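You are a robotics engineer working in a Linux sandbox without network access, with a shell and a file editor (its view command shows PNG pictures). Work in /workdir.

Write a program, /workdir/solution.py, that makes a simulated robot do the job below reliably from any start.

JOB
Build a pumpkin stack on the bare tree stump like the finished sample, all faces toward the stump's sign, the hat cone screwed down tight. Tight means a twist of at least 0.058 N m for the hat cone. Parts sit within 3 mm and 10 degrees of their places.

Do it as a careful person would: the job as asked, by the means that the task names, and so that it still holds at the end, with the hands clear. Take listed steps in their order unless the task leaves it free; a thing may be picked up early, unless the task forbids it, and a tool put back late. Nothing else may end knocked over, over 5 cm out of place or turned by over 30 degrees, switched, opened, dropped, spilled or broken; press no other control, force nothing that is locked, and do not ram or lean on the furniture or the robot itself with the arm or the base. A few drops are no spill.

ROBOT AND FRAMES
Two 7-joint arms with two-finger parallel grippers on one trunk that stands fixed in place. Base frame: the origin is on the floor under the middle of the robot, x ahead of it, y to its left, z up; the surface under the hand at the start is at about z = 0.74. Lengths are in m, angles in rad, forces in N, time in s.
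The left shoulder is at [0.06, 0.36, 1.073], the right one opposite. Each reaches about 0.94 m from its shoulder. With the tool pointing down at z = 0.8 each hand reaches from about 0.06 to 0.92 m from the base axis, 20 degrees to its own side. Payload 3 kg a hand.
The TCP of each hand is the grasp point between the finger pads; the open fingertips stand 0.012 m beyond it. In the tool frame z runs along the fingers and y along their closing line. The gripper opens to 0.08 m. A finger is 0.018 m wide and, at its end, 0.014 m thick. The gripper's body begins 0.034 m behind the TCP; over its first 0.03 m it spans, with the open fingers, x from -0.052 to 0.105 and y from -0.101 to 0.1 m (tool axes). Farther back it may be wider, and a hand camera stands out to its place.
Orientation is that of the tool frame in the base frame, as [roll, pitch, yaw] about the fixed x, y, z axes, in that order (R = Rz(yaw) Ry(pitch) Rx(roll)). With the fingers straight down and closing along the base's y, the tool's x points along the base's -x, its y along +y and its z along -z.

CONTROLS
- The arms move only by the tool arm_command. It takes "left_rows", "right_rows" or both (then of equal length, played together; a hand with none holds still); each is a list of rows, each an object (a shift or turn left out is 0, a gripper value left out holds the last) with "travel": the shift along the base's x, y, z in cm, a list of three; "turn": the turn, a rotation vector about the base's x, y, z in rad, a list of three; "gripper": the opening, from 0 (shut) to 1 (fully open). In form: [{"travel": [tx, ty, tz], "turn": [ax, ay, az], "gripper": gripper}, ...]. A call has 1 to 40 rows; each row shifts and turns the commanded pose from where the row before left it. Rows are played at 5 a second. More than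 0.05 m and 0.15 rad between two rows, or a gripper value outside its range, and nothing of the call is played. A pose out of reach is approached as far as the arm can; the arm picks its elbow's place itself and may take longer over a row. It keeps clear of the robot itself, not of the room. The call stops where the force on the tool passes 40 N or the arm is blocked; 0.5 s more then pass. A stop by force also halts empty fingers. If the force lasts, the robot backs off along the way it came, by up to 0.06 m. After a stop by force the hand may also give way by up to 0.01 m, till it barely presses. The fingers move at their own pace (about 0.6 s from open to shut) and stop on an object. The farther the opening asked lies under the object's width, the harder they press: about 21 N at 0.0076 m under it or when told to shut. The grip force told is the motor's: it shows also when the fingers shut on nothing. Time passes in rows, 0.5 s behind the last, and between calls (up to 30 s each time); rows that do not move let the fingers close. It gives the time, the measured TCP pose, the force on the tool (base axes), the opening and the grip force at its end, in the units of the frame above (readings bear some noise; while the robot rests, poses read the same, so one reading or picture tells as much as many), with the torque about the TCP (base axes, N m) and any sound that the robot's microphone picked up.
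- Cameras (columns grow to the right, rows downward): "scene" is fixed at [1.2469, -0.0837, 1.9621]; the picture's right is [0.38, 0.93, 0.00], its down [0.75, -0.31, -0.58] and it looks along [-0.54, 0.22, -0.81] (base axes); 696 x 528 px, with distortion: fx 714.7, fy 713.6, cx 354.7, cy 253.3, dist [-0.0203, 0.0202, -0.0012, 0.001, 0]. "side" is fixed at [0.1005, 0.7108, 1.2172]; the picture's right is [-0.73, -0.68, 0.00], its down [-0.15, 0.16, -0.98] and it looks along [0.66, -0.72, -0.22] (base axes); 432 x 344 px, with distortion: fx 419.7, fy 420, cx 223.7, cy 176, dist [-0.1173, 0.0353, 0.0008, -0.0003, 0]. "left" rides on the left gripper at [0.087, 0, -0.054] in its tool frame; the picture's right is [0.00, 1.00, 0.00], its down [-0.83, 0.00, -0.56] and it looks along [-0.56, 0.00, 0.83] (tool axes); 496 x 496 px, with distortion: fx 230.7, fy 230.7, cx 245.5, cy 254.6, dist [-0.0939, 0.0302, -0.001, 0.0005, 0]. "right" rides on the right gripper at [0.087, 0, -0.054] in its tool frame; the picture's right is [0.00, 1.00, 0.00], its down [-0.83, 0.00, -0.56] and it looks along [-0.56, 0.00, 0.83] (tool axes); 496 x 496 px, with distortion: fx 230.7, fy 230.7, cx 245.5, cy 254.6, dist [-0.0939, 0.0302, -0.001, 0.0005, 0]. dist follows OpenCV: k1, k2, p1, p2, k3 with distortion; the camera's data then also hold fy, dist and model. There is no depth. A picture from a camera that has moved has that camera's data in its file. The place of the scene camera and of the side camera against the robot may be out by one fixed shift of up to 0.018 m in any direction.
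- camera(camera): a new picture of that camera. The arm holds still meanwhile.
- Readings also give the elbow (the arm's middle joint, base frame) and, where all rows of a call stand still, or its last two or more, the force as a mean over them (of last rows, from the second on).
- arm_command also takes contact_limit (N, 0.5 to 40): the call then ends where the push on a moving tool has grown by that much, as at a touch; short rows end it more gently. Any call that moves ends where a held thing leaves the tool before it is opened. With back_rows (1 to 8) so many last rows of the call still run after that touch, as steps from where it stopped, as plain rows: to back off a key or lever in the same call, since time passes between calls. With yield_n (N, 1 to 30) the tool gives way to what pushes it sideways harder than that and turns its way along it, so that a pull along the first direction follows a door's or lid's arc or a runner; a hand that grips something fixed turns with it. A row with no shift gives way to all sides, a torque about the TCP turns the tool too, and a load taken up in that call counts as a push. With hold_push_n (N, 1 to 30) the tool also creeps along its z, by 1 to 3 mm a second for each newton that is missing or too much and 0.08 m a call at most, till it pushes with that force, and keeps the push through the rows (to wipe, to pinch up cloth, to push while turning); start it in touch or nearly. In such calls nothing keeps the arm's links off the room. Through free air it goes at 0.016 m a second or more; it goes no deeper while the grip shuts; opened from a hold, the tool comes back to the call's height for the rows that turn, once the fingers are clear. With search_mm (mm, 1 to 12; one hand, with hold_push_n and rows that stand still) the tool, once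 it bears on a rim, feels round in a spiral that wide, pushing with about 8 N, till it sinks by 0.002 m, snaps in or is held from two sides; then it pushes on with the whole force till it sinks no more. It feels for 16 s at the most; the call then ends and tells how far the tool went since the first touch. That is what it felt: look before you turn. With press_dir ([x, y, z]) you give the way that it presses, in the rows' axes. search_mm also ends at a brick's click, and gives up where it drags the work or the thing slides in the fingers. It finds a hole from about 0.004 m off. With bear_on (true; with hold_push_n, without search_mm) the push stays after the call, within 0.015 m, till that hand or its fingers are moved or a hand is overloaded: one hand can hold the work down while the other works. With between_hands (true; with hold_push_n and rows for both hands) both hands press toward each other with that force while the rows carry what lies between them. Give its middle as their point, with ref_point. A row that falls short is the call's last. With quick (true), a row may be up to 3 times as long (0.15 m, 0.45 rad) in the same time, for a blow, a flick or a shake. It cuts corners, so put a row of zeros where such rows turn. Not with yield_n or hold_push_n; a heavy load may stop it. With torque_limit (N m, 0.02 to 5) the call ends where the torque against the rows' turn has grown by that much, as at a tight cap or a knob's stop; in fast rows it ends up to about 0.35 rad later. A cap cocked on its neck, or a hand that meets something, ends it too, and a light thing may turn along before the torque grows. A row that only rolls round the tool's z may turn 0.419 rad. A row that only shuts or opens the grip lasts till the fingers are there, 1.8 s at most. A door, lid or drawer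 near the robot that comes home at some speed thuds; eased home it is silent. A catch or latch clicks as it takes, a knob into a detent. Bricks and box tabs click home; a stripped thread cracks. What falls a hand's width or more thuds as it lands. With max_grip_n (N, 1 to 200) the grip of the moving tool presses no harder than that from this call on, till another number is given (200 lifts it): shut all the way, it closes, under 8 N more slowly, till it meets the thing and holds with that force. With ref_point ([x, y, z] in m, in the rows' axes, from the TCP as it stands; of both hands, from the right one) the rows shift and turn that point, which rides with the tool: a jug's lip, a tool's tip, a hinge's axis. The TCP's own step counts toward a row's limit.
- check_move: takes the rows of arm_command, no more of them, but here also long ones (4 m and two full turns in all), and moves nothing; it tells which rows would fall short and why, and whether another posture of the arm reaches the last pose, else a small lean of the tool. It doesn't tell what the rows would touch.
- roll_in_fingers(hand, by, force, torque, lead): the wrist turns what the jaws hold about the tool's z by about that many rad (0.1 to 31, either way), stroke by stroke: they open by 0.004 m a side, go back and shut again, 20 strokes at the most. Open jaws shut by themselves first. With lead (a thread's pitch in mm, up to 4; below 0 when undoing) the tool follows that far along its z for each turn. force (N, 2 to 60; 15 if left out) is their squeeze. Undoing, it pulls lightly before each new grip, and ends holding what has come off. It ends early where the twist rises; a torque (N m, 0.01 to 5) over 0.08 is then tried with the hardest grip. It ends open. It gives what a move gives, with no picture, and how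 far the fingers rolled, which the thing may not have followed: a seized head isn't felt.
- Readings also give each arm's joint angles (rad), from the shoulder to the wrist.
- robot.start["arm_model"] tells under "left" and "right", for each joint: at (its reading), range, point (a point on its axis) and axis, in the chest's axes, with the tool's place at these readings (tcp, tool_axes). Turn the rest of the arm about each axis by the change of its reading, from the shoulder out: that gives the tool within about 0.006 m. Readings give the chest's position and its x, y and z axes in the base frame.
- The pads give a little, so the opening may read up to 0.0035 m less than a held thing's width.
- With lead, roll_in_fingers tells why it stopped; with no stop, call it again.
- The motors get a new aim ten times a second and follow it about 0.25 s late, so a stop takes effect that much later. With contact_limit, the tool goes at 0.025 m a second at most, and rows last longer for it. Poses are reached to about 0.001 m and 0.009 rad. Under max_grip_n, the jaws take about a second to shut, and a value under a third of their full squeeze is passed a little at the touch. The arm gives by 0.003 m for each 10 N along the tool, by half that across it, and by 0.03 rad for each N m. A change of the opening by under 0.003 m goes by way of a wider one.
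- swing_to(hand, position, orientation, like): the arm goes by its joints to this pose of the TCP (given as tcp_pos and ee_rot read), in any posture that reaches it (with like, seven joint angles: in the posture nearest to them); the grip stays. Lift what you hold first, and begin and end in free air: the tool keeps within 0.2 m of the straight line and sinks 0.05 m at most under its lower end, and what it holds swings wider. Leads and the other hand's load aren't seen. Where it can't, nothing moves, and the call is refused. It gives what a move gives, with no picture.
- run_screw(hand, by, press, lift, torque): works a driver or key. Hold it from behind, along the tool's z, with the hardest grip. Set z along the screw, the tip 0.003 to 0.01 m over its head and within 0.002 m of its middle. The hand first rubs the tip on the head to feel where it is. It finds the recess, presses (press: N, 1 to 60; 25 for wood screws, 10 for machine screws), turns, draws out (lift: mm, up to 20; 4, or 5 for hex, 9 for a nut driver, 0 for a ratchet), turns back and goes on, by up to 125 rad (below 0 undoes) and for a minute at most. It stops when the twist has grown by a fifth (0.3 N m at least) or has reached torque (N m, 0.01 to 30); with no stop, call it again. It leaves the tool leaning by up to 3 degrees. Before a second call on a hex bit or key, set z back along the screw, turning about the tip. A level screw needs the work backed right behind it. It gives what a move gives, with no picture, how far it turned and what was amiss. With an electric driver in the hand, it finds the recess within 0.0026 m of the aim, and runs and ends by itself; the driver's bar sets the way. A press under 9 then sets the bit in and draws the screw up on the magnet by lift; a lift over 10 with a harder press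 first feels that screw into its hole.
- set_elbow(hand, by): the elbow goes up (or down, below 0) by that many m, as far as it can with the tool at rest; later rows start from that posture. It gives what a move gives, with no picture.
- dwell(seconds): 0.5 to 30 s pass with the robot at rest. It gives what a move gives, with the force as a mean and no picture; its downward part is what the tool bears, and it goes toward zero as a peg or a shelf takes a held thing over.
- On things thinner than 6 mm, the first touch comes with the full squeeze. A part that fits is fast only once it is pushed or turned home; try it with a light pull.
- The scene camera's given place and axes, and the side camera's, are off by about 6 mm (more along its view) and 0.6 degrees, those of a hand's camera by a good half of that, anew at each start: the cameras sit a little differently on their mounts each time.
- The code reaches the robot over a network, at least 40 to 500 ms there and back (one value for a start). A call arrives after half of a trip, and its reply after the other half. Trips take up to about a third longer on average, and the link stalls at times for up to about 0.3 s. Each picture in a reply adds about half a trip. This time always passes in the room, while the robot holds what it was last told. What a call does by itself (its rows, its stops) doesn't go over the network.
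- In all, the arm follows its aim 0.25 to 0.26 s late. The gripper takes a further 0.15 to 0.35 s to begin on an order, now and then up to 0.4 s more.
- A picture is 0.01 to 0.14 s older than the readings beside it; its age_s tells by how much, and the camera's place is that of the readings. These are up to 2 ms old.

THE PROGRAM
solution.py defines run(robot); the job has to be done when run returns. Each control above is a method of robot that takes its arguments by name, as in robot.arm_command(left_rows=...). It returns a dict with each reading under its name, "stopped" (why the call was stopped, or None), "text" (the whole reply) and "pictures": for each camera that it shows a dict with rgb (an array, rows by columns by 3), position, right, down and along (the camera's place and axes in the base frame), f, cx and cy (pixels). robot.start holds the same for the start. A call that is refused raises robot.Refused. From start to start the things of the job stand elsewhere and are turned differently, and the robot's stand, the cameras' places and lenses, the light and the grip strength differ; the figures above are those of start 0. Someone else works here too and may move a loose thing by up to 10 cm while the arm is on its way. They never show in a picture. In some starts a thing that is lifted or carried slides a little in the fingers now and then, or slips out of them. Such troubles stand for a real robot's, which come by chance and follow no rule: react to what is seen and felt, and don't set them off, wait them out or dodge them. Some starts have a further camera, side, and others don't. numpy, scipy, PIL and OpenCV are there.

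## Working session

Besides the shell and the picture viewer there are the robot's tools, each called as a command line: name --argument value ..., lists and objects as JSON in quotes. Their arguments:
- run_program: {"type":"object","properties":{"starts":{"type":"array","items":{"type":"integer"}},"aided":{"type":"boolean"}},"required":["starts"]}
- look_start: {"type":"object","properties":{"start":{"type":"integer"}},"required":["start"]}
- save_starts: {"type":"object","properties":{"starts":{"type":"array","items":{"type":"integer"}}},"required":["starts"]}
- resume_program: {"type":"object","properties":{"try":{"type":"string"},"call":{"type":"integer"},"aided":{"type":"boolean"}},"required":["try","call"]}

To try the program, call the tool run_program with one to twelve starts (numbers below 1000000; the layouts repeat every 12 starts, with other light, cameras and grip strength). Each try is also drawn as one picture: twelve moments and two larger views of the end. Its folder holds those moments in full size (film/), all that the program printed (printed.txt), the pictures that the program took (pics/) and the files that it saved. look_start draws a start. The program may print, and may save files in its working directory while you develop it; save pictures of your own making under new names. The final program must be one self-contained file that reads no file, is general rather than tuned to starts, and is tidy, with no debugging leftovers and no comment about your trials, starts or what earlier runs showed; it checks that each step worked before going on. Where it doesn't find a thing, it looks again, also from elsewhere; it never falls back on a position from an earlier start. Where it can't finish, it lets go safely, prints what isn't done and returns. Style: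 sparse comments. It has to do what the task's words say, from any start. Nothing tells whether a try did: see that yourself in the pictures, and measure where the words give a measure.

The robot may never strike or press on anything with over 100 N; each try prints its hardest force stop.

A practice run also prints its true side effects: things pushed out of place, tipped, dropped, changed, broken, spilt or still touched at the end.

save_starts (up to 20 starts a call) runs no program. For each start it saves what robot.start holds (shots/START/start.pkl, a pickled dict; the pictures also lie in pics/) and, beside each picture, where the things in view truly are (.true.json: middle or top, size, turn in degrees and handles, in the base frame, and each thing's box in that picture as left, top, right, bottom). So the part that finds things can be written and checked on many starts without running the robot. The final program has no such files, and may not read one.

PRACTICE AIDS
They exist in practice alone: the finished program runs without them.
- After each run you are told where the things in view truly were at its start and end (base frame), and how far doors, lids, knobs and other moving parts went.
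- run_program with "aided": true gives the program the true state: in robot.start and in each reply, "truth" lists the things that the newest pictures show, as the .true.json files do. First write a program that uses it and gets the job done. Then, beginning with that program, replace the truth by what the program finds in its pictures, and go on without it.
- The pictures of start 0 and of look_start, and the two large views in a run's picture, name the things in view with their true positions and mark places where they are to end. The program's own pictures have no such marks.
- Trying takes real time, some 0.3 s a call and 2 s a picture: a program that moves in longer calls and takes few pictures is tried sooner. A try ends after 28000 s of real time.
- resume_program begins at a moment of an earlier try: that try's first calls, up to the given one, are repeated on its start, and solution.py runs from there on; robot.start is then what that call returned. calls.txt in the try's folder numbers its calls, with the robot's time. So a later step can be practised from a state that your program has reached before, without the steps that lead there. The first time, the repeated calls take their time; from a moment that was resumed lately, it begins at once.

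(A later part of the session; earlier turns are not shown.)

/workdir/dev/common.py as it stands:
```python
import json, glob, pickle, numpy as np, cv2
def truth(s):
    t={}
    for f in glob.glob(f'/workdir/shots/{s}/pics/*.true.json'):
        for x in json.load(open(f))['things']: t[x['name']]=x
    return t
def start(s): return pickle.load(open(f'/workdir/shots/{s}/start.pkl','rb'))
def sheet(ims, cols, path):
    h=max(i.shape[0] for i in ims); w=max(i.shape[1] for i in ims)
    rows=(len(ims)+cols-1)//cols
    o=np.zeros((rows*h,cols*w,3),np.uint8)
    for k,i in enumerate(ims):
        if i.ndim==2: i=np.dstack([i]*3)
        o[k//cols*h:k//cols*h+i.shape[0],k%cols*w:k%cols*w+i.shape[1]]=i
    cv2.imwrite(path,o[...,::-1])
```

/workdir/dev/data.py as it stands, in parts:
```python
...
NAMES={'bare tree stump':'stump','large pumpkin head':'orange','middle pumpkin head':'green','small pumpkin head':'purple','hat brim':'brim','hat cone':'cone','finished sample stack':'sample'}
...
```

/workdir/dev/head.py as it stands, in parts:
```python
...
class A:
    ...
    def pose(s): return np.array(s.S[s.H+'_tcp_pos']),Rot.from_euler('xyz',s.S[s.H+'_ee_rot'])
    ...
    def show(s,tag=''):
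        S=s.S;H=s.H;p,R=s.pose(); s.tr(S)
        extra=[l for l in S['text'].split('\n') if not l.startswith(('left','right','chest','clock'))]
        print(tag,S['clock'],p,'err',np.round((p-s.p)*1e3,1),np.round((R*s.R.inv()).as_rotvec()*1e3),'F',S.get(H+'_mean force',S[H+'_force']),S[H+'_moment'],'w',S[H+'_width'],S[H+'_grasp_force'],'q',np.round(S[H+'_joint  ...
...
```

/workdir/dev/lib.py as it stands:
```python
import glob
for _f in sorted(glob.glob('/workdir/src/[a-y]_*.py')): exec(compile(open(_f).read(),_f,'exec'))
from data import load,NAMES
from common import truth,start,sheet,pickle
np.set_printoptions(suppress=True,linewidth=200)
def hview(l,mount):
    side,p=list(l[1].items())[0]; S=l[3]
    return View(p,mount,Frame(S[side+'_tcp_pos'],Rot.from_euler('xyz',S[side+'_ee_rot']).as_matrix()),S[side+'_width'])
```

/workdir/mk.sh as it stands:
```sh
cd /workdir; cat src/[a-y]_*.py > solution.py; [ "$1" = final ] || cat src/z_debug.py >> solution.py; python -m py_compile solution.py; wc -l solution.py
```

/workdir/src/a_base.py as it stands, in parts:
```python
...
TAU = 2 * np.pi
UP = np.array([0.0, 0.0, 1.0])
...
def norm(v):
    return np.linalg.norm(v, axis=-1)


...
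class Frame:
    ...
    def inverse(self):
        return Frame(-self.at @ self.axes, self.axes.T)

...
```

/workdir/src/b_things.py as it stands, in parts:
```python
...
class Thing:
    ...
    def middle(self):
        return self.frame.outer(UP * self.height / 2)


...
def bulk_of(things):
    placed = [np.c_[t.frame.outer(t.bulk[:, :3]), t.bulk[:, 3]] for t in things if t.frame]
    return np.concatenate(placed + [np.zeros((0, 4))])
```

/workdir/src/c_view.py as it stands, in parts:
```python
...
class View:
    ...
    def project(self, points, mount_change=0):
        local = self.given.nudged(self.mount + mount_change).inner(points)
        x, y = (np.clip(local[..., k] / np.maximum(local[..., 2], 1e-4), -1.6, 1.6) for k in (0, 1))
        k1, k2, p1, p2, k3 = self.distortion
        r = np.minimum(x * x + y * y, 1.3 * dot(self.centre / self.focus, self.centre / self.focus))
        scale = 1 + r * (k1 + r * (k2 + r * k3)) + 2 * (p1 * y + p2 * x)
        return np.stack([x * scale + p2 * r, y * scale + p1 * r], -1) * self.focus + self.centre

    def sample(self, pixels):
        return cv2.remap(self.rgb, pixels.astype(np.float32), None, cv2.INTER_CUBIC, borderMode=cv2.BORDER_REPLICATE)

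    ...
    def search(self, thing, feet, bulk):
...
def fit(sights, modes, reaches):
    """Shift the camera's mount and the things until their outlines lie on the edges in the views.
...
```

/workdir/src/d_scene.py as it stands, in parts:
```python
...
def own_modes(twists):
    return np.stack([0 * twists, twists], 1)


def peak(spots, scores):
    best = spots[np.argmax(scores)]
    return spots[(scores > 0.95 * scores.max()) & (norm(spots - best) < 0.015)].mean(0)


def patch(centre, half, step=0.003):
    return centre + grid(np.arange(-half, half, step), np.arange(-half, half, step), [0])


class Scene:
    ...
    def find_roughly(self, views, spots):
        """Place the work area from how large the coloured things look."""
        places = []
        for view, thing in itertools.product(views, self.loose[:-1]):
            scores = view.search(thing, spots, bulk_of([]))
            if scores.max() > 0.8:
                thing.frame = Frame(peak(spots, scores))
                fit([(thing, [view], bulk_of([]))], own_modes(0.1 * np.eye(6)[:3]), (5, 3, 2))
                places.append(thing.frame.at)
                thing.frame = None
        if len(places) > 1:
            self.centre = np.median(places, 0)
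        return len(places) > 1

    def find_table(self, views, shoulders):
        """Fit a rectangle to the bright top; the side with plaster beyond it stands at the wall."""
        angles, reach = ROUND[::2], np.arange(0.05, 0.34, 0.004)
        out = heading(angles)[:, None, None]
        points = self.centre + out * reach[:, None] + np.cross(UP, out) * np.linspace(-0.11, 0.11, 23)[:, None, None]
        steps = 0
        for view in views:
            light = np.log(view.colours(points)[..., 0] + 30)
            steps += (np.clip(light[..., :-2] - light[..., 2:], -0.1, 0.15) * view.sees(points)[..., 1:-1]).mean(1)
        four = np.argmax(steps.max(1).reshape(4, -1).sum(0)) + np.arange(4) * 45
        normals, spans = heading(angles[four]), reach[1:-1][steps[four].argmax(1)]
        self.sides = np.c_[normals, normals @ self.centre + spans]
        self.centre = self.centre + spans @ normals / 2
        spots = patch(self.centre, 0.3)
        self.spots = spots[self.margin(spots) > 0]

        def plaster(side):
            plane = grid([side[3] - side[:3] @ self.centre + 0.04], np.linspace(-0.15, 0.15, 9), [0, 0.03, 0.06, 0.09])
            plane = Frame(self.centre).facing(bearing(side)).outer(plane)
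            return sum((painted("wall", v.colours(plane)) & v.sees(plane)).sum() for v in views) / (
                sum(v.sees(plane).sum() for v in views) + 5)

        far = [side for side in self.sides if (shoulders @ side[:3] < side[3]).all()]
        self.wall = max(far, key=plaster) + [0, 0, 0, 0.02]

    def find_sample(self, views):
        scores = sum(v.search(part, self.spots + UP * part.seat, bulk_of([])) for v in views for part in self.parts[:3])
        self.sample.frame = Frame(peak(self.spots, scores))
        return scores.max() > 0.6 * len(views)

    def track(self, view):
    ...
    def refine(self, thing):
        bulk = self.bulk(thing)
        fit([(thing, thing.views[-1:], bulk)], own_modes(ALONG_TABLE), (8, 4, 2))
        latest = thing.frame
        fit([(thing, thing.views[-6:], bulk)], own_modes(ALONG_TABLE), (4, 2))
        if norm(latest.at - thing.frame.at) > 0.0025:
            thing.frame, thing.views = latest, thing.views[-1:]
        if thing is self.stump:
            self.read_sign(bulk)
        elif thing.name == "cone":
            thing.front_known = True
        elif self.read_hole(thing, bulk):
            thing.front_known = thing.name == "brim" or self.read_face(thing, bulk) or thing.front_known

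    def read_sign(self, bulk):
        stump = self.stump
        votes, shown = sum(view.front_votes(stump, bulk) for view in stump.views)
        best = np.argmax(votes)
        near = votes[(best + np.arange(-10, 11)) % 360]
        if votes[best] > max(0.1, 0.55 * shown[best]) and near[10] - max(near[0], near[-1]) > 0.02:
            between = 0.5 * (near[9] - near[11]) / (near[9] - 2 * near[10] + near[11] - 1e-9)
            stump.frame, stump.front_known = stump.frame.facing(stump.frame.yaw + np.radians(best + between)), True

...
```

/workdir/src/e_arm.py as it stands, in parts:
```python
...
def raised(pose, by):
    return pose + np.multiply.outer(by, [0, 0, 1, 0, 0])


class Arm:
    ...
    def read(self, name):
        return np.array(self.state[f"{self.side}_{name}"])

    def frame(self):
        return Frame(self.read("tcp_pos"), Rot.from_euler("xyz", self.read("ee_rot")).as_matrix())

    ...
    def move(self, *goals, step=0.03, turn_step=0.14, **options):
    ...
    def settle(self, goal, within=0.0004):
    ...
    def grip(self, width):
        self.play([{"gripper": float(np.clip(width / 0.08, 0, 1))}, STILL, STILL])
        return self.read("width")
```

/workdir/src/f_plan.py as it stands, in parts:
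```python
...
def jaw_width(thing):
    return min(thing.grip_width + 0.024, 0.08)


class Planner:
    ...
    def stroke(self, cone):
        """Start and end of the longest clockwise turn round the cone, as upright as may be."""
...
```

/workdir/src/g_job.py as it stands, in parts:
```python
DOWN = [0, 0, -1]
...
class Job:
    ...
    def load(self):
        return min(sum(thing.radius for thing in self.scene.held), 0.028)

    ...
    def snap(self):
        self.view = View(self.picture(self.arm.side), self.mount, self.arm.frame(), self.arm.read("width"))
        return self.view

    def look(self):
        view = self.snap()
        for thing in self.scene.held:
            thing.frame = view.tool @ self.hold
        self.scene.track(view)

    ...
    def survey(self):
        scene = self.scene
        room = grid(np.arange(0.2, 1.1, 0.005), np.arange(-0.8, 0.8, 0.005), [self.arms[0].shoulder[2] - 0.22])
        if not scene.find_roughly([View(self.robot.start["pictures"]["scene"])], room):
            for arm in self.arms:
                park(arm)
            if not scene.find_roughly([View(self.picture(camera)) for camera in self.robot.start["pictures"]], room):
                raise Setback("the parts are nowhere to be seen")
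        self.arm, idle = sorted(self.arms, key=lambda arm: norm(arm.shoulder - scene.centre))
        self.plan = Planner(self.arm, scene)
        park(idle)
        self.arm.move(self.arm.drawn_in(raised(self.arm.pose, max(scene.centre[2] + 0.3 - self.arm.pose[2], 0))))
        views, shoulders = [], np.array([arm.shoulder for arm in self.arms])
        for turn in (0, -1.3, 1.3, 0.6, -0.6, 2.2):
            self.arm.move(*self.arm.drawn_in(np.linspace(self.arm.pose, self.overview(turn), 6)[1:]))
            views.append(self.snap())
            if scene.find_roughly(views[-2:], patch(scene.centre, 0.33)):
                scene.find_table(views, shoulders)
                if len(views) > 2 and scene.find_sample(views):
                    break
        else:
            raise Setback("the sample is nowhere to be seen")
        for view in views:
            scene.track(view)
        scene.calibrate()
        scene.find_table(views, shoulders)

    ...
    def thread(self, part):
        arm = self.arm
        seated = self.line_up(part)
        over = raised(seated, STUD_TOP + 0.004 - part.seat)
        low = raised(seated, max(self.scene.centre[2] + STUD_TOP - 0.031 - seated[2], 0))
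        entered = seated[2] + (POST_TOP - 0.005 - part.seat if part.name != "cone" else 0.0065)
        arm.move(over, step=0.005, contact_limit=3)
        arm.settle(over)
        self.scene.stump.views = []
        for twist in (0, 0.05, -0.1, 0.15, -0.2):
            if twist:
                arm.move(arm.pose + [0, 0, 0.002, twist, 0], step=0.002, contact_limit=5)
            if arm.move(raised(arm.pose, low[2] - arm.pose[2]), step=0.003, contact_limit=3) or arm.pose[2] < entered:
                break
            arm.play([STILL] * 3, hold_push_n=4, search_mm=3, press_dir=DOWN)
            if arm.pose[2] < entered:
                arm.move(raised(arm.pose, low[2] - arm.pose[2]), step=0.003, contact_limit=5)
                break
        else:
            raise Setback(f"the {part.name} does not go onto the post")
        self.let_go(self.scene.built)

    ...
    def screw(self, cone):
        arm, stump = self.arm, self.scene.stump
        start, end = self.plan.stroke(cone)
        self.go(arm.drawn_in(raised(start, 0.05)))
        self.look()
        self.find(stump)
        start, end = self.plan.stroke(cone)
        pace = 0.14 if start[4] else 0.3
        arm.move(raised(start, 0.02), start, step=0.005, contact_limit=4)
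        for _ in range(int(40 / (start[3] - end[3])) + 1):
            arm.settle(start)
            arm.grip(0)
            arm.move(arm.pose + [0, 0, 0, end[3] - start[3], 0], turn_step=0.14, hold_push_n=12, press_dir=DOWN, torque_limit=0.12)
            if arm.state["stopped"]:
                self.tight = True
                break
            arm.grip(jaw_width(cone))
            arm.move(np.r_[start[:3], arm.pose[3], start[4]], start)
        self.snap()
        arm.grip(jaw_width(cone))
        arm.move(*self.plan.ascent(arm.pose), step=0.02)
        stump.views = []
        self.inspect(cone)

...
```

```bash
cd /workdir; wc -l src/*; cat > show.sh <<'E'
# usage: show.sh run [pattern]
sed -E 's/; the commanded pose is now the measured one//g; s/\| stopped in row [0-9]+ \((left|right) hand\): ([^|]*)\|.*/| \2/' runs/$1/notes.txt | grep -E "${2:-.}" | cut -c1-${3:-190}
E
bash show.sh 007_start0; bash show.sh 007_start8 | head -20
```

```text
   71 src/a_base.py
  106 src/b_things.py
  153 src/c_view.py
  150 src/d_scene.py
  133 src/e_arm.py
  187 src/f_plan.py
  268 src/g_job.py
   54 src/z_debug.py
 1122 total
[0 0s] survey
[10 22s]     cal [ 3.4  4.  -0.7  0.7  1.3  7.5] [0.7643 0.2716 0.8804]
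[10 22s] place orange
[10 22s]      stump err [-0.2  0.1  0.4] yaw -147.0 tilt 0/0 False v4
[12 28s]   look [0.76 0.05 1.02 4.53 0.02]
[12 28s]      stump err [-0.8  1.6  0.4] yaw -149.0 tilt 0/0 False v1
[14 36s]   look [ 0.68  0.35  1.03  2.1  -0.4 ]
[14 36s]      stump err [-0.7  1.1  0.4] yaw 0.3 tilt 0/0 True v2
[14 36s]      orange err [ 0.7 -0.8  0.4] yaw -90.5 tilt 0/0 False v6
[16 42s]   look [ 0.82  0.12  1.03  3.45 -0.43]
[16 42s]      orange err [2.4 1.4 0.4] yaw -99.9 tilt 0/0 False v1
[18 48s]   look [ 0.84  0.32  1.07  2.72 -0.18]
[18 48s]      orange err [ 0.3 -1.   0.4] yaw 1.4 tilt 0/0 True v2
[18 48s] pick stump [0.7933 0.2241 1.0414 0.     0.    ]
[21 59s]   look [0.79 0.22 1.09 0.   0.  ]
[21 59s]     cal [ 3.1  3.5  0.1 -0.5  1.3  7.3] [0.7657 0.273  0.8809]
[21 59s]      stump err [-0.8  0.2  0.9] yaw 0.0 tilt 0/0 True v5
[24 65s]   look [0.79 0.22 1.04 0.   0.  ] stump err [-0.8  0.1  0.9] yaw 0.0 tilt 0/0 True v0 w 0.0053 hold [ 0.0006 -0.0001  0.1605]
[24 65s] set_down [0.7483 0.2541 0.8804]
[25 69s]   call arm_command {'contact_limit': 8} z 1.0475 F [0.5, 0.5, -0.6] M [-0.03, 0.04, 0.01] | the force on the tool changed by as much as was asked; the commanded pose now lies on the
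[26 71s]   call arm_command {'contact_limit': 3} z 1.0475 F [0.9, -0.1, 0.5] M [-0.01, 0.01, -0.01] | the force on the tool changed by as much as was asked; the commanded pose now lies on th
[28 75s] let_go
[30 81s]   look [0.7  0.28 1.21 3.02 0.25]
[30 81s]      stump err [-0.9 -0.2  0.9] yaw 0.8 tilt 0/0 True v1
[30 81s]      orange err [-0.4 -0.5  0.9] yaw -0.5 tilt 0/0 True v5
[30 81s] pick stump [0.7791 0.2528 1.0419 0.     0.    ]
[32 88s]   look [0.78 0.25 1.09 0.   0.  ]
[32 88s]     cal [ 3.3  3.5  0.1 -0.7  0.7  7. ] [0.7657 0.273  0.881 ]
[32 88s]      stump err [-0.7 -0.4  1. ] yaw 0.7 tilt 0/0 True v2
[39 99s]   look [0.78 0.25 1.04 0.   0.  ] stump err [-0.8 -0.3  1. ] yaw 0.7 tilt 0/0 True v0 w 0.0054 hold [0.001  0.0006 0.1607]
[39 99s] set_down [0.7491 0.2678 0.8809]
[41 103s]   call arm_command {'contact_limit': 3} z 1.0464 F [0.8, -0.4, -0.9] M [-0.03, -0.01, 0.01] | the force on the tool changed by as much as was asked; the commanded pose now lies on 
[43 107s] let_go
[45 113s]   look [0.7  0.28 1.21 3.02 0.25]
[45 113s]      stump err [-0.9 -0.8  0.9] yaw -1.2 tilt 0/0 True v1
[45 113s]      orange err [-0.4 -0.6  1. ] yaw -0.2 tilt 0/0 True v8
[45 113s] pick orange [0.9016 0.2164 0.903  0.6981 0.52  ]
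[48 122s]   look [0.9  0.22 0.95 0.7  0.52]
[48 122s]     cal [ 3.3  3.3  0.3 -1.1  0.7  7. ] [0.7657 0.273  0.8809]
[48 122s]      orange err [-0.5 -0.6  0.9] yaw -0.1 tilt 0/0 True v9
[52 130s]   look [0.9  0.22 0.9  0.7  0.52] orange err [-0.4 -0.7  0.9] yaw -0.1 tilt 0/0 True v0 w 0.0544 hold [-0.0112  0.      0.0192]
[52 130s] thread orange
[52 130s]      stump err [-0.9 -0.8  0.8] yaw -1.2 tilt 0/0 True v1
[54 136s]   look [0.77 0.26 1.09 1.29 0.52] orange err [-1.  -3.3  1.4] yaw -6.3 tilt 0/0 True v0 w 0.0538 hold [-0.0112  0.      0.0192]
[54 136s]      stump err [-0.8 -0.7  0.8] yaw -1.2 tilt 0/0 True v2
[58 142s]   call arm_command {'contact_limit': 3} z 1.0614 F [-0.7, -0.5, -0.3] M [0.0, 0.01, 0.0] | the force on the tool changed by as much as was asked; the commanded pose now lies on the
[59 147s]   call arm_command {'hold_push_n': 4, 'search_mm': 3} z 1.0469 F [-0.7, 0.2, -1.0] M [0.0, 0.02, 0.02] | it sank and bears again, or is held from two sides 
[61 150s]   call arm_command {'contact_limit': 3} z 1.0473 F [-1.1, -1.2, -0.3] M [-0.01, 0.0, 0.02] | the force on the tool changed by as much as was asked; the commanded pose now lies on t
[62 160s]   call arm_command {'hold_push_n': 4, 'search_mm': 3} z 0.9931 F [-0.1, 0.4, -0.8] M [0.01, 0.0, 0.02] | None |  
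[65 166s] let_go
[65 166s] inspect orange
[67 172s]   look [0.67 0.28 0.98 2.85 0.05]
[67 172s]      stump err [-0.8  0.   0.8] yaw -0.1 tilt 0/0 True v1
[67 172s] place green
[67 172s]      stump err [-0.9  0.   0.8] yaw -0.1 tilt 0/0 True v1
[67 172s]      green err [-1.2 -1.2  0.9] yaw -0.4 tilt 0/0 True v13
[67 172s] pick green [0.6718 0.1308 0.8999 0.0873 0.    ]
[71 185s]   look [0.67 0.13 0.95 0.09 0.  ]
[71 185s]      green err [-1.2 -1.1  0.9] yaw -0.5 tilt 0/0 True v14
[74 190s]   look [0.67 0.13 0.9  0.09 0.  ] green err [-1.2  0.2  0.9] yaw -0.5 tilt 0/0 True v0 w 0.047 hold [0.     0.0001 0.0198]
[74 190s] thread green
[74 190s]      stump err [-0.9  0.   0.8] yaw -0.1 tilt 0/0 True v1
[77 201s]   look [0.77 0.26 1.08 2.97 0.  ] green err [ 0.8 -0.5  0.3] yaw -0.1 tilt 0/0 True v0 w 0.047 hold [0.     0.0001 0.0198]
[77 201s]      stump err [-0.5 -0.2  0.8] yaw -0.4 tilt 0/0 True v2
[82 209s]   call arm_command {'contact_limit': 3} z 1.0454 F [0.8, -0.8, -0.8] M [0.02, 0.03, 0.01] | the force on the tool changed by as much as was asked; the commanded pose now lies on th
[83 216s]   call arm_command {'hold_push_n': 4, 'search_mm': 3} z 1.0039 F [-1.2, 1.3, 2.2] M [0.01, -0.02, -0.01] | it sank and bears again, or is held from two sides 
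[86 222s] let_go
[86 222s] inspect green
[88 225s]   look [ 0.67  0.29  0.99  3.12 -0.25]
[88 225s]      stump err [-0.5  0.2  0.8] yaw -0.0 tilt 0/0 True v1
[88 225s] place purple
[88 225s]      stump err [-0.4  0.2  0.8] yaw 0.0 tilt 0/0 True v1
[88 225s]      purple err [-0.7  0.2  1.4] yaw -0.5 tilt 0/0 True v15
[88 225s] pick purple [0.6493 0.3432 0.8984 1.5708 0.    ]
[91 235s]   look [0.65 0.34 0.95 1.57 0.  ]
[91 235s]      purple err [-0.8  0.2  1.4] yaw -0.6 tilt 0/0 True v16
[94 241s]   look [0.65 0.34 0.9  1.57 0.  ] purple err [0.2 0.2 0.4] yaw -0.6 tilt 0/0 True v0 w 0.0392 hold [0.0006 0.     0.0173]
[94 241s] thread purple
[94 241s]      stump err [-0.4  0.2  0.8] yaw 0.0 tilt 0/0 True v1
[96 247s]   look [ 0.77  0.26  1.08  2.58 -0.  ] purple err [0.5 0.3 1. ] yaw -0.1 tilt 0/0 True v0 w 0.0392 hold [0.0006 0.     0.0173]
[96 247s]      stump err [-0.6 -0.1  0.8] yaw -0.4 tilt 0/0 True v2
[102 257s]   call arm_command {'contact_limit': 3} z 1.0416 F [-0.5, 0.3, -0.1] M [0.02, 0.03, -0.01] | the force on the tool changed by as much as was asked; the commanded pose now lies on 
[103 279s]   call arm_command {'hold_push_n': 4, 'search_mm': 3} z 1.0043 F [2.5, 1.7, 4.0] M [0.01, -0.08, 0.03] | None |  
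[106 285s] let_go
[106 285s] inspect purple
[108 288s]   look [ 0.55  0.3   1.02  2.79 -0.05]
[108 288s]      stump err [-0.9  0.1  0.8] yaw 0.5 tilt 0/0 True v1
[108 288s] place brim
[108 288s]      stump err [-0.9 -0.1  0.8] yaw 0.2 tilt 0/0 True v1
[108 288s]      brim err [-0.2 -0.6  0.9] yaw 0.1 tilt 0/0 True v15
[108 288s] pick brim [0.5888 0.2774 0.8984 3.8397 0.    ]
[111 294s]   look [0.59 0.28 0.95 3.84 0.  ]
[111 294s]      brim err [-0.1 -0.6  0.9] yaw -0.0 tilt 0/0 True v16
[117 304s]   look [ 0.59  0.28  0.9   3.83 -0.  ] brim err [-0.4 -0.3  0.9] yaw -0.0 tilt 0/0 True v0 w 0.0289 hold [0.0005 0.     0.0176]
[117 304s] thread brim
[117 304s]      stump err [-0.8  0.   0.8] yaw 0.4 tilt 0/0 True v1
[119 310s]   look [ 0.77  0.26  1.08  4.59 -0.  ] brim err [ 0.2 -0.7  1.1] yaw -0.2 tilt 0/0 True v0 w 0.0289 hold [0.0005 0.     0.0176]
[119 310s]      stump err [-0.2 -0.   0.8] yaw 0.5 tilt 0/0 True v2
[125 320s]   call arm_command {'contact_limit': 3} z 1.0316 F [-1.5, -0.1, 0.0] M [-0.03, 0.01, -0.02] | the force on the tool changed by as much as was asked; the commanded pose now lies on
[127 324s] let_go
[127 324s] inspect brim
[129 328s]   look [0.61 0.29 0.97 3.07 0.03]
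[129 328s]      stump err [-0.4 -0.3  0.8] yaw 0.3 tilt 0/0 True v1
[129 328s] place cone
[129 328s]      stump err [-0.4 -0.3  0.8] yaw 0.2 tilt 0/0 True v1
[129 328s]      cone err [-0.3  0.4  0.9] yaw -2.0 tilt 0/0 True v20
[129 328s] pick cone [0.8217 0.1234 0.8989 4.7124 0.    ]
[131 337s]   look [0.82 0.12 0.95 4.71 0.  ]
[131 337s]      cone err [-0.4  0.5  0.9] yaw -2.0 tilt 0/0 True v21
[138 347s]   look [ 0.82  0.12  0.9   4.71 -0.  ] cone err [-0.3  0.5  0.9] yaw -2.0 tilt 0/0 True v0 w 0.0277 hold [-0.0006  0.      0.0177]
[138 347s] thread cone
[138 347s]      stump err [-0.4 -0.3  0.8] yaw 0.2 tilt 0/0 True v1
[140 353s]   look [0.77 0.26 1.08 4.55 0.  ] cone err [0.5 3.3 1.8] yaw -5.7 tilt 0/1 True v0 w 0.0277 hold [-0.0006  0.      0.0177]
[140 353s]      stump err [ 0.  -0.   0.8] yaw 0.8 tilt 0/0 True v2
[143 358s]   call arm_command {'contact_limit': 3} z 1.0577 F [-0.3, -0.3, 0.7] M [0.0, 0.02, 0.0] | the force on the tool changed by as much as was asked; the commanded pose now lies on the
[144 364s]   call arm_command {'hold_push_n': 4, 'search_mm': 3} z 1.0504 F [-0.7, 0.6, 0.1] M [-0.01, -0.02, 0.02] | it sank and bears again, or is held from two sides 
[145 366s]   call arm_command {'contact_limit': 5} z 1.0504 F [-0.5, 1.3, -0.7] M [0.0, -0.04, -0.02] | the force on the tool changed by as much as was asked; the commanded pose now lies on 
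[147 370s] let_go
[147 370s] inspect cone
[149 375s]   look [ 0.68  0.32  1.    3.42 -0.25]
[149 375s]      stump err [-0.8 -0.3  0.8] yaw 0.6 tilt 0/0 True v1
[149 375s] screw cone
[151 382s]   look [0.77 0.26 1.1  4.8  0.  ]
[151 382s]      stump err [-0.8 -0.4  0.8] yaw 0.3 tilt 0/0 True v2
[152 386s]   call arm_command {'contact_limit': 4} z 1.0465 F [-0.8, 0.4, 0.8] M [-0.01, 0.01, 0.0] | the force on the tool changed by as much as was asked; the commanded pose now lies on th
[155 397s]   call arm_command {'hold_push_n': 12, 'torque_limit': 0.12} z 1.0457 F [-0.7, 1.7, 12.3] M [0.06, 0.13, 0.02] | None |  
[163 423s]   call arm_command {'hold_push_n': 12, 'torque_limit': 0.12} z 1.0459 F [3.3, -0.2, 11.9] M [0.0, 0.2, -0.01] | None |  
[171 449s]   call arm_command {'hold_push_n': 12, 'torque_limit': 0.12} z 1.0456 F [3.8, 1.0, 12.9] M [-0.03, 0.28, 0.01] | None |  
[180 476s]   call arm_command {'hold_push_n': 12, 'torque_limit': 0.12} z 1.0457 F [2.7, -0.3, 10.7] M [0.01, 0.17, -0.01] | None |  
[186 499s]   call arm_command {'hold_push_n': 12, 'torque_limit': 0.12} z 1.0457 F [-2.1, 0.7, 11.8] M [-0.04, 0.14, -0.02] | None |  
[194 524s]   call arm_command {'hold_push_n': 12, 'torque_limit': 0.12} z 1.0458 F [-2.9, 0.6, 10.2] M [-0.1, 0.01, 0.01] | None |  
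[203 552s]   call arm_command {'hold_push_n': 12, 'torque_limit': 0.12} z 1.0459 F [1.1, -1.6, 11.7] M [-0.01, 0.18, -0.01] | None |  
[211 577s]   call arm_command {'hold_push_n': 12, 'torque_limit': 0.12} z 1.0457 F [-1.3, 1.2, 13.5] M [0.05, 0.26, 0.01] | None |  
[217 593s] inspect cone
[219 600s]   look [ 0.69  0.3   1.    3.17 -0.34]
[219 600s]      stump err [-0.5  0.5  0.8] yaw -0.1 tilt 0/0 True v1
[0 0s] survey
[8 16s]     cal [-2.9 -2.1 -0.6  1.5  1.6  4.6] [0.8042 0.3104 0.8787]
[8 16s] place orange
[8 16s]      stump err [ 0.4  0.9 -1.3] yaw 0.8 tilt 0/0 True v3
[10 21s]   look [0.71 0.31 1.21 3.07 0.25]
[12 24s]   look [0.75 0.31 1.21 1.77 0.25]
[14 29s]   look [0.75 0.31 1.21 4.37 0.25]
[16 36s]   look [0.76 0.31 1.21 0.47 0.25]
[18 40s]   look [0.72 0.31 1.21 2.47 0.25]
[18 40s] SETBACK the orange is nowhere to be seen
[18 40s] recover
[19 42s]      stump err [ 0.3  0.7 -1.3] yaw 0.7 tilt 0/0 True v8
[21 44s]   look [0.71 0.31 1.21 3.07 0.25]
[23 47s]   look [0.75 0.31 1.21 1.77 0.25]
[25 52s]   look [0.75 0.31 1.21 4.37 0.25]
[27 60s]   look [0.76 0.31 1.21 0.47 0.25]
[29 64s]   look [0.72 0.31 1.21 2.47 0.25]
[29 64s] SETBACK the orange is nowhere to be seen
[29 64s] recover
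[30 66s]      stump err [ 0.1  0.8 -1.3] yaw 1.0 tilt 0/0 True v13
```

```bash
cd /workdir; cat > calls.py <<'E'
import pickle,sys,numpy as np
np.set_printoptions(suppress=True,precision=4,linewidth=200)
L=pickle.load(open(f'runs/{sys.argv[1]}/log.pkl','rb')); side=[e for e in L if 'state' in e][0]['kw']['camera']
for e in L[int(sys.argv[2])-1:int(sys.argv[3])]:
    r=e['r']
    if e['k']=='camera': print(e['n'],'pic',[(x['name'][-12:],x['centre'],x['yaw'],x['tilt']) for x in r.get('truth',[]) if len(sys.argv)>4 and any(w in x['name'] for w in sys.argv[4:])]); continue
    rows=e['kw'].get(side+'_rows',[])
    print(e['n'],r['clock'],len(rows),(10*np.sum([x.get('travel',[0,0,0]) for x in rows],0)).round(1),np.sum([x.get('turn',[0,0,0]) for x in rows],0).round(3),[round(x['gripper'],2) for x in rows if 'gripper' in x][:2],[k[:6] for k in e['kw'] if 'rows' not in k],r[side+'_tcp_pos'],r[side+'_ee_rot'],r[side+'_width'],r[side+'_force'],r[side+'_moment'][2],(r['stopped'] or '')[:25])
E
python calls.py 007_start0 151 166; python calls.py 007_start0 24 28;  python calls.py 007_start0 54 64 large; python - <<'E'
import sys; sys.path.insert(0,'dev')
from common import *
L=pickle.load(open('runs/007_start8/log.pkl','rb')); a=[list(e['r']['pictures'].values())[0]['rgb'] for e in L if e['k']=='camera'][:3]
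L=pickle.load(open('runs/007_start0/log.pkl','rb')); a+=[list(e['r']['pictures'].values())[0]['rgb'] for e in L if e['k']=='camera' and e['n'] in (12,16,54,149) or e['k']=='camera' and e['n']>200][:5]
sheet(a,4,'dev/a.png')
E
```

```text
151 pic []
152 385.8 13 [ -0.1  -0.2 -50. ] [0. 0. 0.] [] ['contac'] [0.7731, 0.2627, 1.0465] [3.14, 0.004, -1.484] 0.0523 [-0.8, 0.4, 0.8] 0.0 stopped in row 13 (left h
153 386.9 2 [-0.7 -0.1 -0.6] [-0.003 -0.002  0.   ] [] ['contac'] [0.7721, 0.2622, 1.0466] [3.14, 0.004, -1.484] 0.0523 [0.1, 0.2, 2.7] -0.01 
154 388.7 3 [0 0 0] [0 0 0] [0.0] [] [0.7724, 0.2622, 1.0466] [3.14, 0.002, -1.484] 0.0282 [2.0, 0.6, 3.2] -0.02 
155 397.3 39 [0. 0. 0.] [ 0.    -0.    -5.236] [] ['hold_p', 'press_', 'torque'] [0.7728, 0.2624, 1.0457] [3.142, 0.001, -0.433] 0.0282 [-0.7, 1.7, 12.3] 0.02 
156 399.4 3 [0 0 0] [0 0 0] [0.65] [] [0.7728, 0.2624, 1.0458] [3.142, 0.001, -0.433] 0.0524 [-0.7, 0.1, 0.1] -0.02 
157 408.0 39 [-0.6  0.2  0.1] [-0.001 -0.001  5.233] [] [] [0.7726, 0.2626, 1.0464] [-3.138, 0.002, -1.482] 0.0524 [0.7, -1.8, 12.2] -0.03 
158 409.0 1 [0 0 0] [0 0 0] [] [] [0.7726, 0.2626, 1.0464] [-3.138, 0.002, -1.485] 0.0524 [0.3, -2.0, 12.4] 0.0 
159 410.2 2 [-0.3 -0.  -0.5] [-0.002 -0.     0.001] [] ['contac'] [0.7727, 0.2624, 1.0464] [-3.138, 0.0, -1.484] 0.0524 [-2.0, 0.6, 12.3] 0.0 
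160 411.4 2 [-0.4  0.2 -0.5] [0. 0. 0.] [] ['contac'] [0.7715, 0.2626, 1.0467] [-3.138, 0.0, -1.484] 0.0524 [2.3, -0.5, 12.8] -0.02 
161 412.5 2 [ 0.5 -0.  -0.7] [0. 0. 0.] [] ['contac'] [0.7725, 0.2625, 1.0464] [-3.138, 0.0, -1.484] 0.0524 [0.1, -0.4, 12.9] -0.01 
162 414.4 3 [0 0 0] [0 0 0] [0.0] [] [0.7724, 0.2625, 1.0464] [-3.133, -0.002, -1.485] 0.028 [1.1, -1.1, 12.4] 0.02 
163 423.0 39 [0. 0. 0.] [-0.     0.    -5.236] [] ['hold_p', 'press_', 'torque'] [0.7722, 0.2624, 1.0459] [-3.14, -0.005, -0.428] 0.028 [3.3, -0.2, 11.9] -0.01 
164 425.4 3 [0 0 0] [0 0 0] [0.65] [] [0.7723, 0.2624, 1.046] [-3.14, -0.005, -0.428] 0.0523 [0.4, 0.8, 0.9] -0.03 
165 433.9 39 [-0.   0.2 -0.1] [0.001 0.005 5.228] [] [] [0.772, 0.263, 1.0465] [-3.136, 0.002, -1.483] 0.0523 [1.2, -0.4, 11.3] 0.02 
166 434.9 1 [0 0 0] [0 0 0] [] [] [0.772, 0.263, 1.0465] [-3.136, 0.003, -1.485] 0.0523 [0.6, -0.3, 12.7] -0.03 
24 pic []
25 69.3 14 [-45.6  30.8   2. ] [-0.     0.     0.007] [] ['contac'] [0.7488, 0.2535, 1.0475] [3.135, -0.009, 0.003] 0.0046 [0.5, 0.5, -0.6] 0.01 stopped in row 14 (left h
26 70.7 4 [-1.1  0.6 -7.6] [0.007 0.009 0.004] [] ['contac'] [0.7487, 0.2534, 1.0475] [3.137, -0.009, 0.002] 0.0054 [0.9, -0.1, 0.5] -0.01 stopped in row 3 (left ha
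27 72.4 3 [0 0 0] [0 0 0] [0.38] [] [0.7488, 0.2534, 1.0475] [3.14, 0.0, 0.002] 0.0301 [-1.1, 0.4, -0.5] 0.0 
28 74.6 7 [ 0.   0.  83.4] [ 0.005  0.    -0.   ] [] [] [0.7489, 0.254, 1.1301] [-3.137, -0.002, 0.002] 0.0301 [0.2, 1.1, -0.1] 0.04 
54 pic [('pumpkin head', [0.771, 0.265, 1.083], -97.0, 0)]
55 138.4 6 [  0.1   0.1 -21. ] [0. 0. 0.] [] ['contac'] [0.7706, 0.2628, 1.0659] [-3.138, -0.513, 1.286] 0.0538 [0.1, 0.4, -0.3] 0.0 
56 139.6 2 [ 0.5  0.6 -0.7] [ 0.004 -0.001  0.001] [] ['contac'] [0.7712, 0.2625, 1.065] [-3.14, -0.522, 1.289] 0.0538 [0.2, 0.7, -1.4] 0.02 
57 140.7 2 [0.1 0.8 0. ] [-0.003  0.001 -0.001] [] ['contac'] [0.7716, 0.2637, 1.0648] [-3.14, -0.52, 1.289] 0.0538 [1.5, 0.0, -0.3] 0.0 
58 142.3 20 [  0.    0.  -56.5] [0. 0. 0.] [] ['contac'] [0.7716, 0.2632, 1.0614] [-3.14, -0.52, 1.289] 0.0538 [-0.7, -0.5, -0.3] 0.0 stopped in row 3 (left ha
59 146.9 3 [0 0 0] [0 0 0] [] ['hold_p', 'search', 'press_'] [0.7715, 0.2608, 1.0469] [-3.138, -0.52, 1.289] 0.0538 [-0.7, 0.2, -1.0] 0.02 stopped in row 3 (left ha
60 148.2 3 [0. 0. 2.] [-0.001 -0.003  0.05 ] [] ['contac'] [0.7719, 0.2606, 1.0494] [-3.14, -0.52, 1.339] 0.0538 [0.4, 0.6, -0.2] 0.02 
61 149.5 15 [  0.   0. -41.] [0. 0. 0.] [] ['contac'] [0.7718, 0.2609, 1.0473] [-3.14, -0.52, 1.339] 0.0538 [-1.1, -1.2, -0.3] 0.02 stopped in row 3 (left ha
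62 159.9 3 [0 0 0] [0 0 0] [] ['hold_p', 'search', 'press_'] [0.7717, 0.2593, 0.9931] [3.14, -0.513, 1.332] 0.0538 [-0.1, 0.4, -0.8] 0.02 
63 161.8 6 [ 0.   0.  14.8] [ 0.     0.001 -0.   ] [] ['contac'] [0.7722, 0.259, 1.0091] [3.14, -0.513, 1.332] 0.0538 [-0.3, -0.3, -0.1] -0.03 
64 163.6 3 [0 0 0] [0 0 0] [0.99] [] [0.7722, 0.259, 1.0091] [3.14, -0.513, 1.332] 0.0788 [-0.2, 0.0, -0.4] 0.02 
```

View /workdir/dev/a.png

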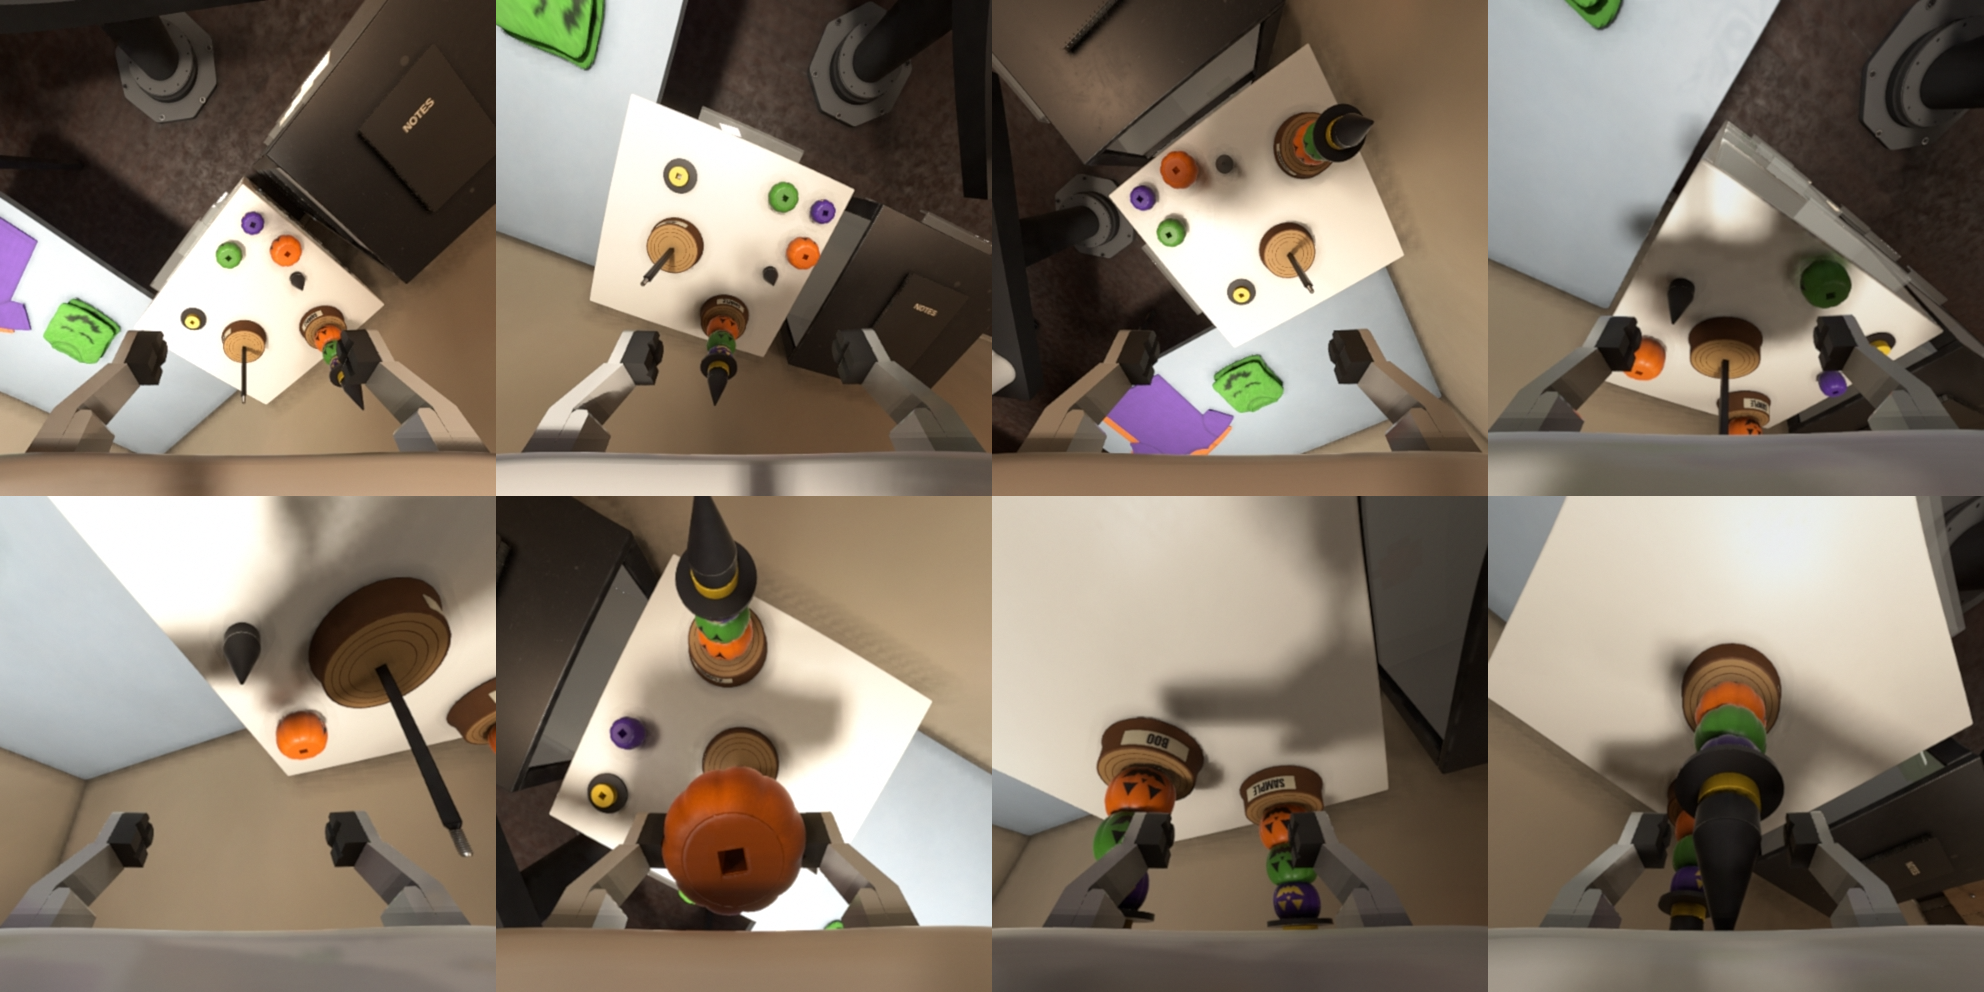

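```bash
cd /workdir/src && python - <<'E'
s=open('d_scene.py').read()
s=s.replace('''        if norm(latest.at - thing.frame.at) > 0.0025:''','''        if norm(thing.views[-1].project(latest.at) - thing.views[-1].project(thing.frame.at)) > 2:''')
s=s.replace('''        scores = sum(v.search(part, self.spots + UP * part.seat, bulk_of([])) for v in views for part in self.parts[:3])
        self.sample.frame = Frame(peak(self.spots, scores))''','''        spots = patch(self.centre, 0.4)
        scores = sum(v.search(part, spots + UP * part.seat, bulk_of([])) for v in views for part in self.parts[:3])
        self.sample.frame = Frame(peak(spots, scores))''')
s=s.replace("            self.centre = np.median(places, 0)\n","""            middle = np.median(places, 0)
            self.centre = np.r_[np.mean([p for p in places if norm(p - middle) < 0.3] + [middle], 0)[:2], middle[2]]
""")
s=s.replace('''    def read_sign(self''','''    def in_hand(self, thing, view, hold):
        """Where a held thing shows in the tool frame, given where it was last."""
        thing.frame, thing.views = view.tool @ hold, [view]
        tool = hold.inverse()
        x, y, z = tool.axes.T
        slides = [np.r_[0.003 * x, 0, 0, 0], np.r_[0.003 * z, 0, 0, 0]]
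        fit([(thing, [view], bulk_of([]))], own_modes(np.array(slides)), (14, 7))
        turns = [0.05 * np.r_[np.cross(tool.at, y), y], np.r_[0, 0, 0, 0.1 * UP], np.r_[0.0005 * y, 0, 0, 0]]
        self.miss = fit([(thing, [view], bulk_of([]))], own_modes(np.array(slides + turns)), (7, 4, 2.5, 2))
        return view.tool.inverse() @ thing.frame

    def read_sign(self''')
open('d_scene.py','w').write(s)
s=open('g_job.py').read()
s=s.replace('''            if scene.find_roughly(views[-2:], patch(scene.centre, 0.33)):
                scene.find_table(views, shoulders)
                if len(views) > 2 and scene.find_sample(views):
                    break
''','''            if scene.find_roughly(views[-2:], patch(scene.centre, 0.33)) and len(views) > 2 and scene.find_sample(views):
                break
''').replace('''        for view in views:
            scene.track(view)''','''        scene.centre += (scene.sample.frame.at - scene.centre) / 3
        for _ in range(2):
            scene.find_table(views, shoulders)
        for view in views:
            scene.track(view)''')
s=s.replace('''                arm.move(raised(arm.pose, low[2] - arm.pose[2]), step=0.003, contact_limit=5)''','''                arm.move(raised(arm.pose, min(low[2] - arm.pose[2], 0)), step=0.003, contact_limit=5)''')
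a=s.index("        start, end = self.plan.stroke(cone)\n        pace"); b=s.index("        self.snap()\n        arm.grip(jaw_width(cone))")
s=s[:a]+'''        start, end = raised(self.plan.stroke(cone), 0.005)
        arm.move(raised(start, 0.02), start, step=0.005, contact_limit=4)
        for k in range(int(40 / (start[3] - end[3])) + 1):
            arm.settle(raised(start, -min(0.004, 0.001 * k * (start[3] - end[3]) / TAU)))
            arm.grip(0)
            arm.move(arm.pose + [0, 0, 0, end[3] - start[3], 0], turn_step=0.14, hold_push_n=12, press_dir=DOWN, torque_limit=0.12)
            if arm.state["stopped"]:
                self.tight = True
                break
            self.snap()
            arm.grip(jaw_width(cone))
            arm.move(*raised(np.array([np.r_[start[:3], arm.pose[3], start[4]], start]), 0.004))
'''+s[b:]
open('g_job.py','w').write(s)
E
cd ../dev; cat >> lib.py <<'E'
def logs(pat):
    for d in sorted(glob.glob(f'/workdir/runs/{pat}/log.pkl')):
        yield d.split('/')[-2],pickle.load(open(d,'rb'))
def eview(e):
    side=e['kw']['camera']; S=e['state']
    return View(e['r']['pictures'][side],e['mount'].copy(),Frame(S[side+'_tcp_pos'],Rot.from_euler('xyz',S[side+'_ee_rot']).as_matrix()),S[side+'_width'])
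def etruth(e): return {NAMES[x['name']]:x for x in e['r'].get('truth',[]) if x['name'] in NAMES}
E
bash ../mk.sh
```

```text
1136 solution.py
```

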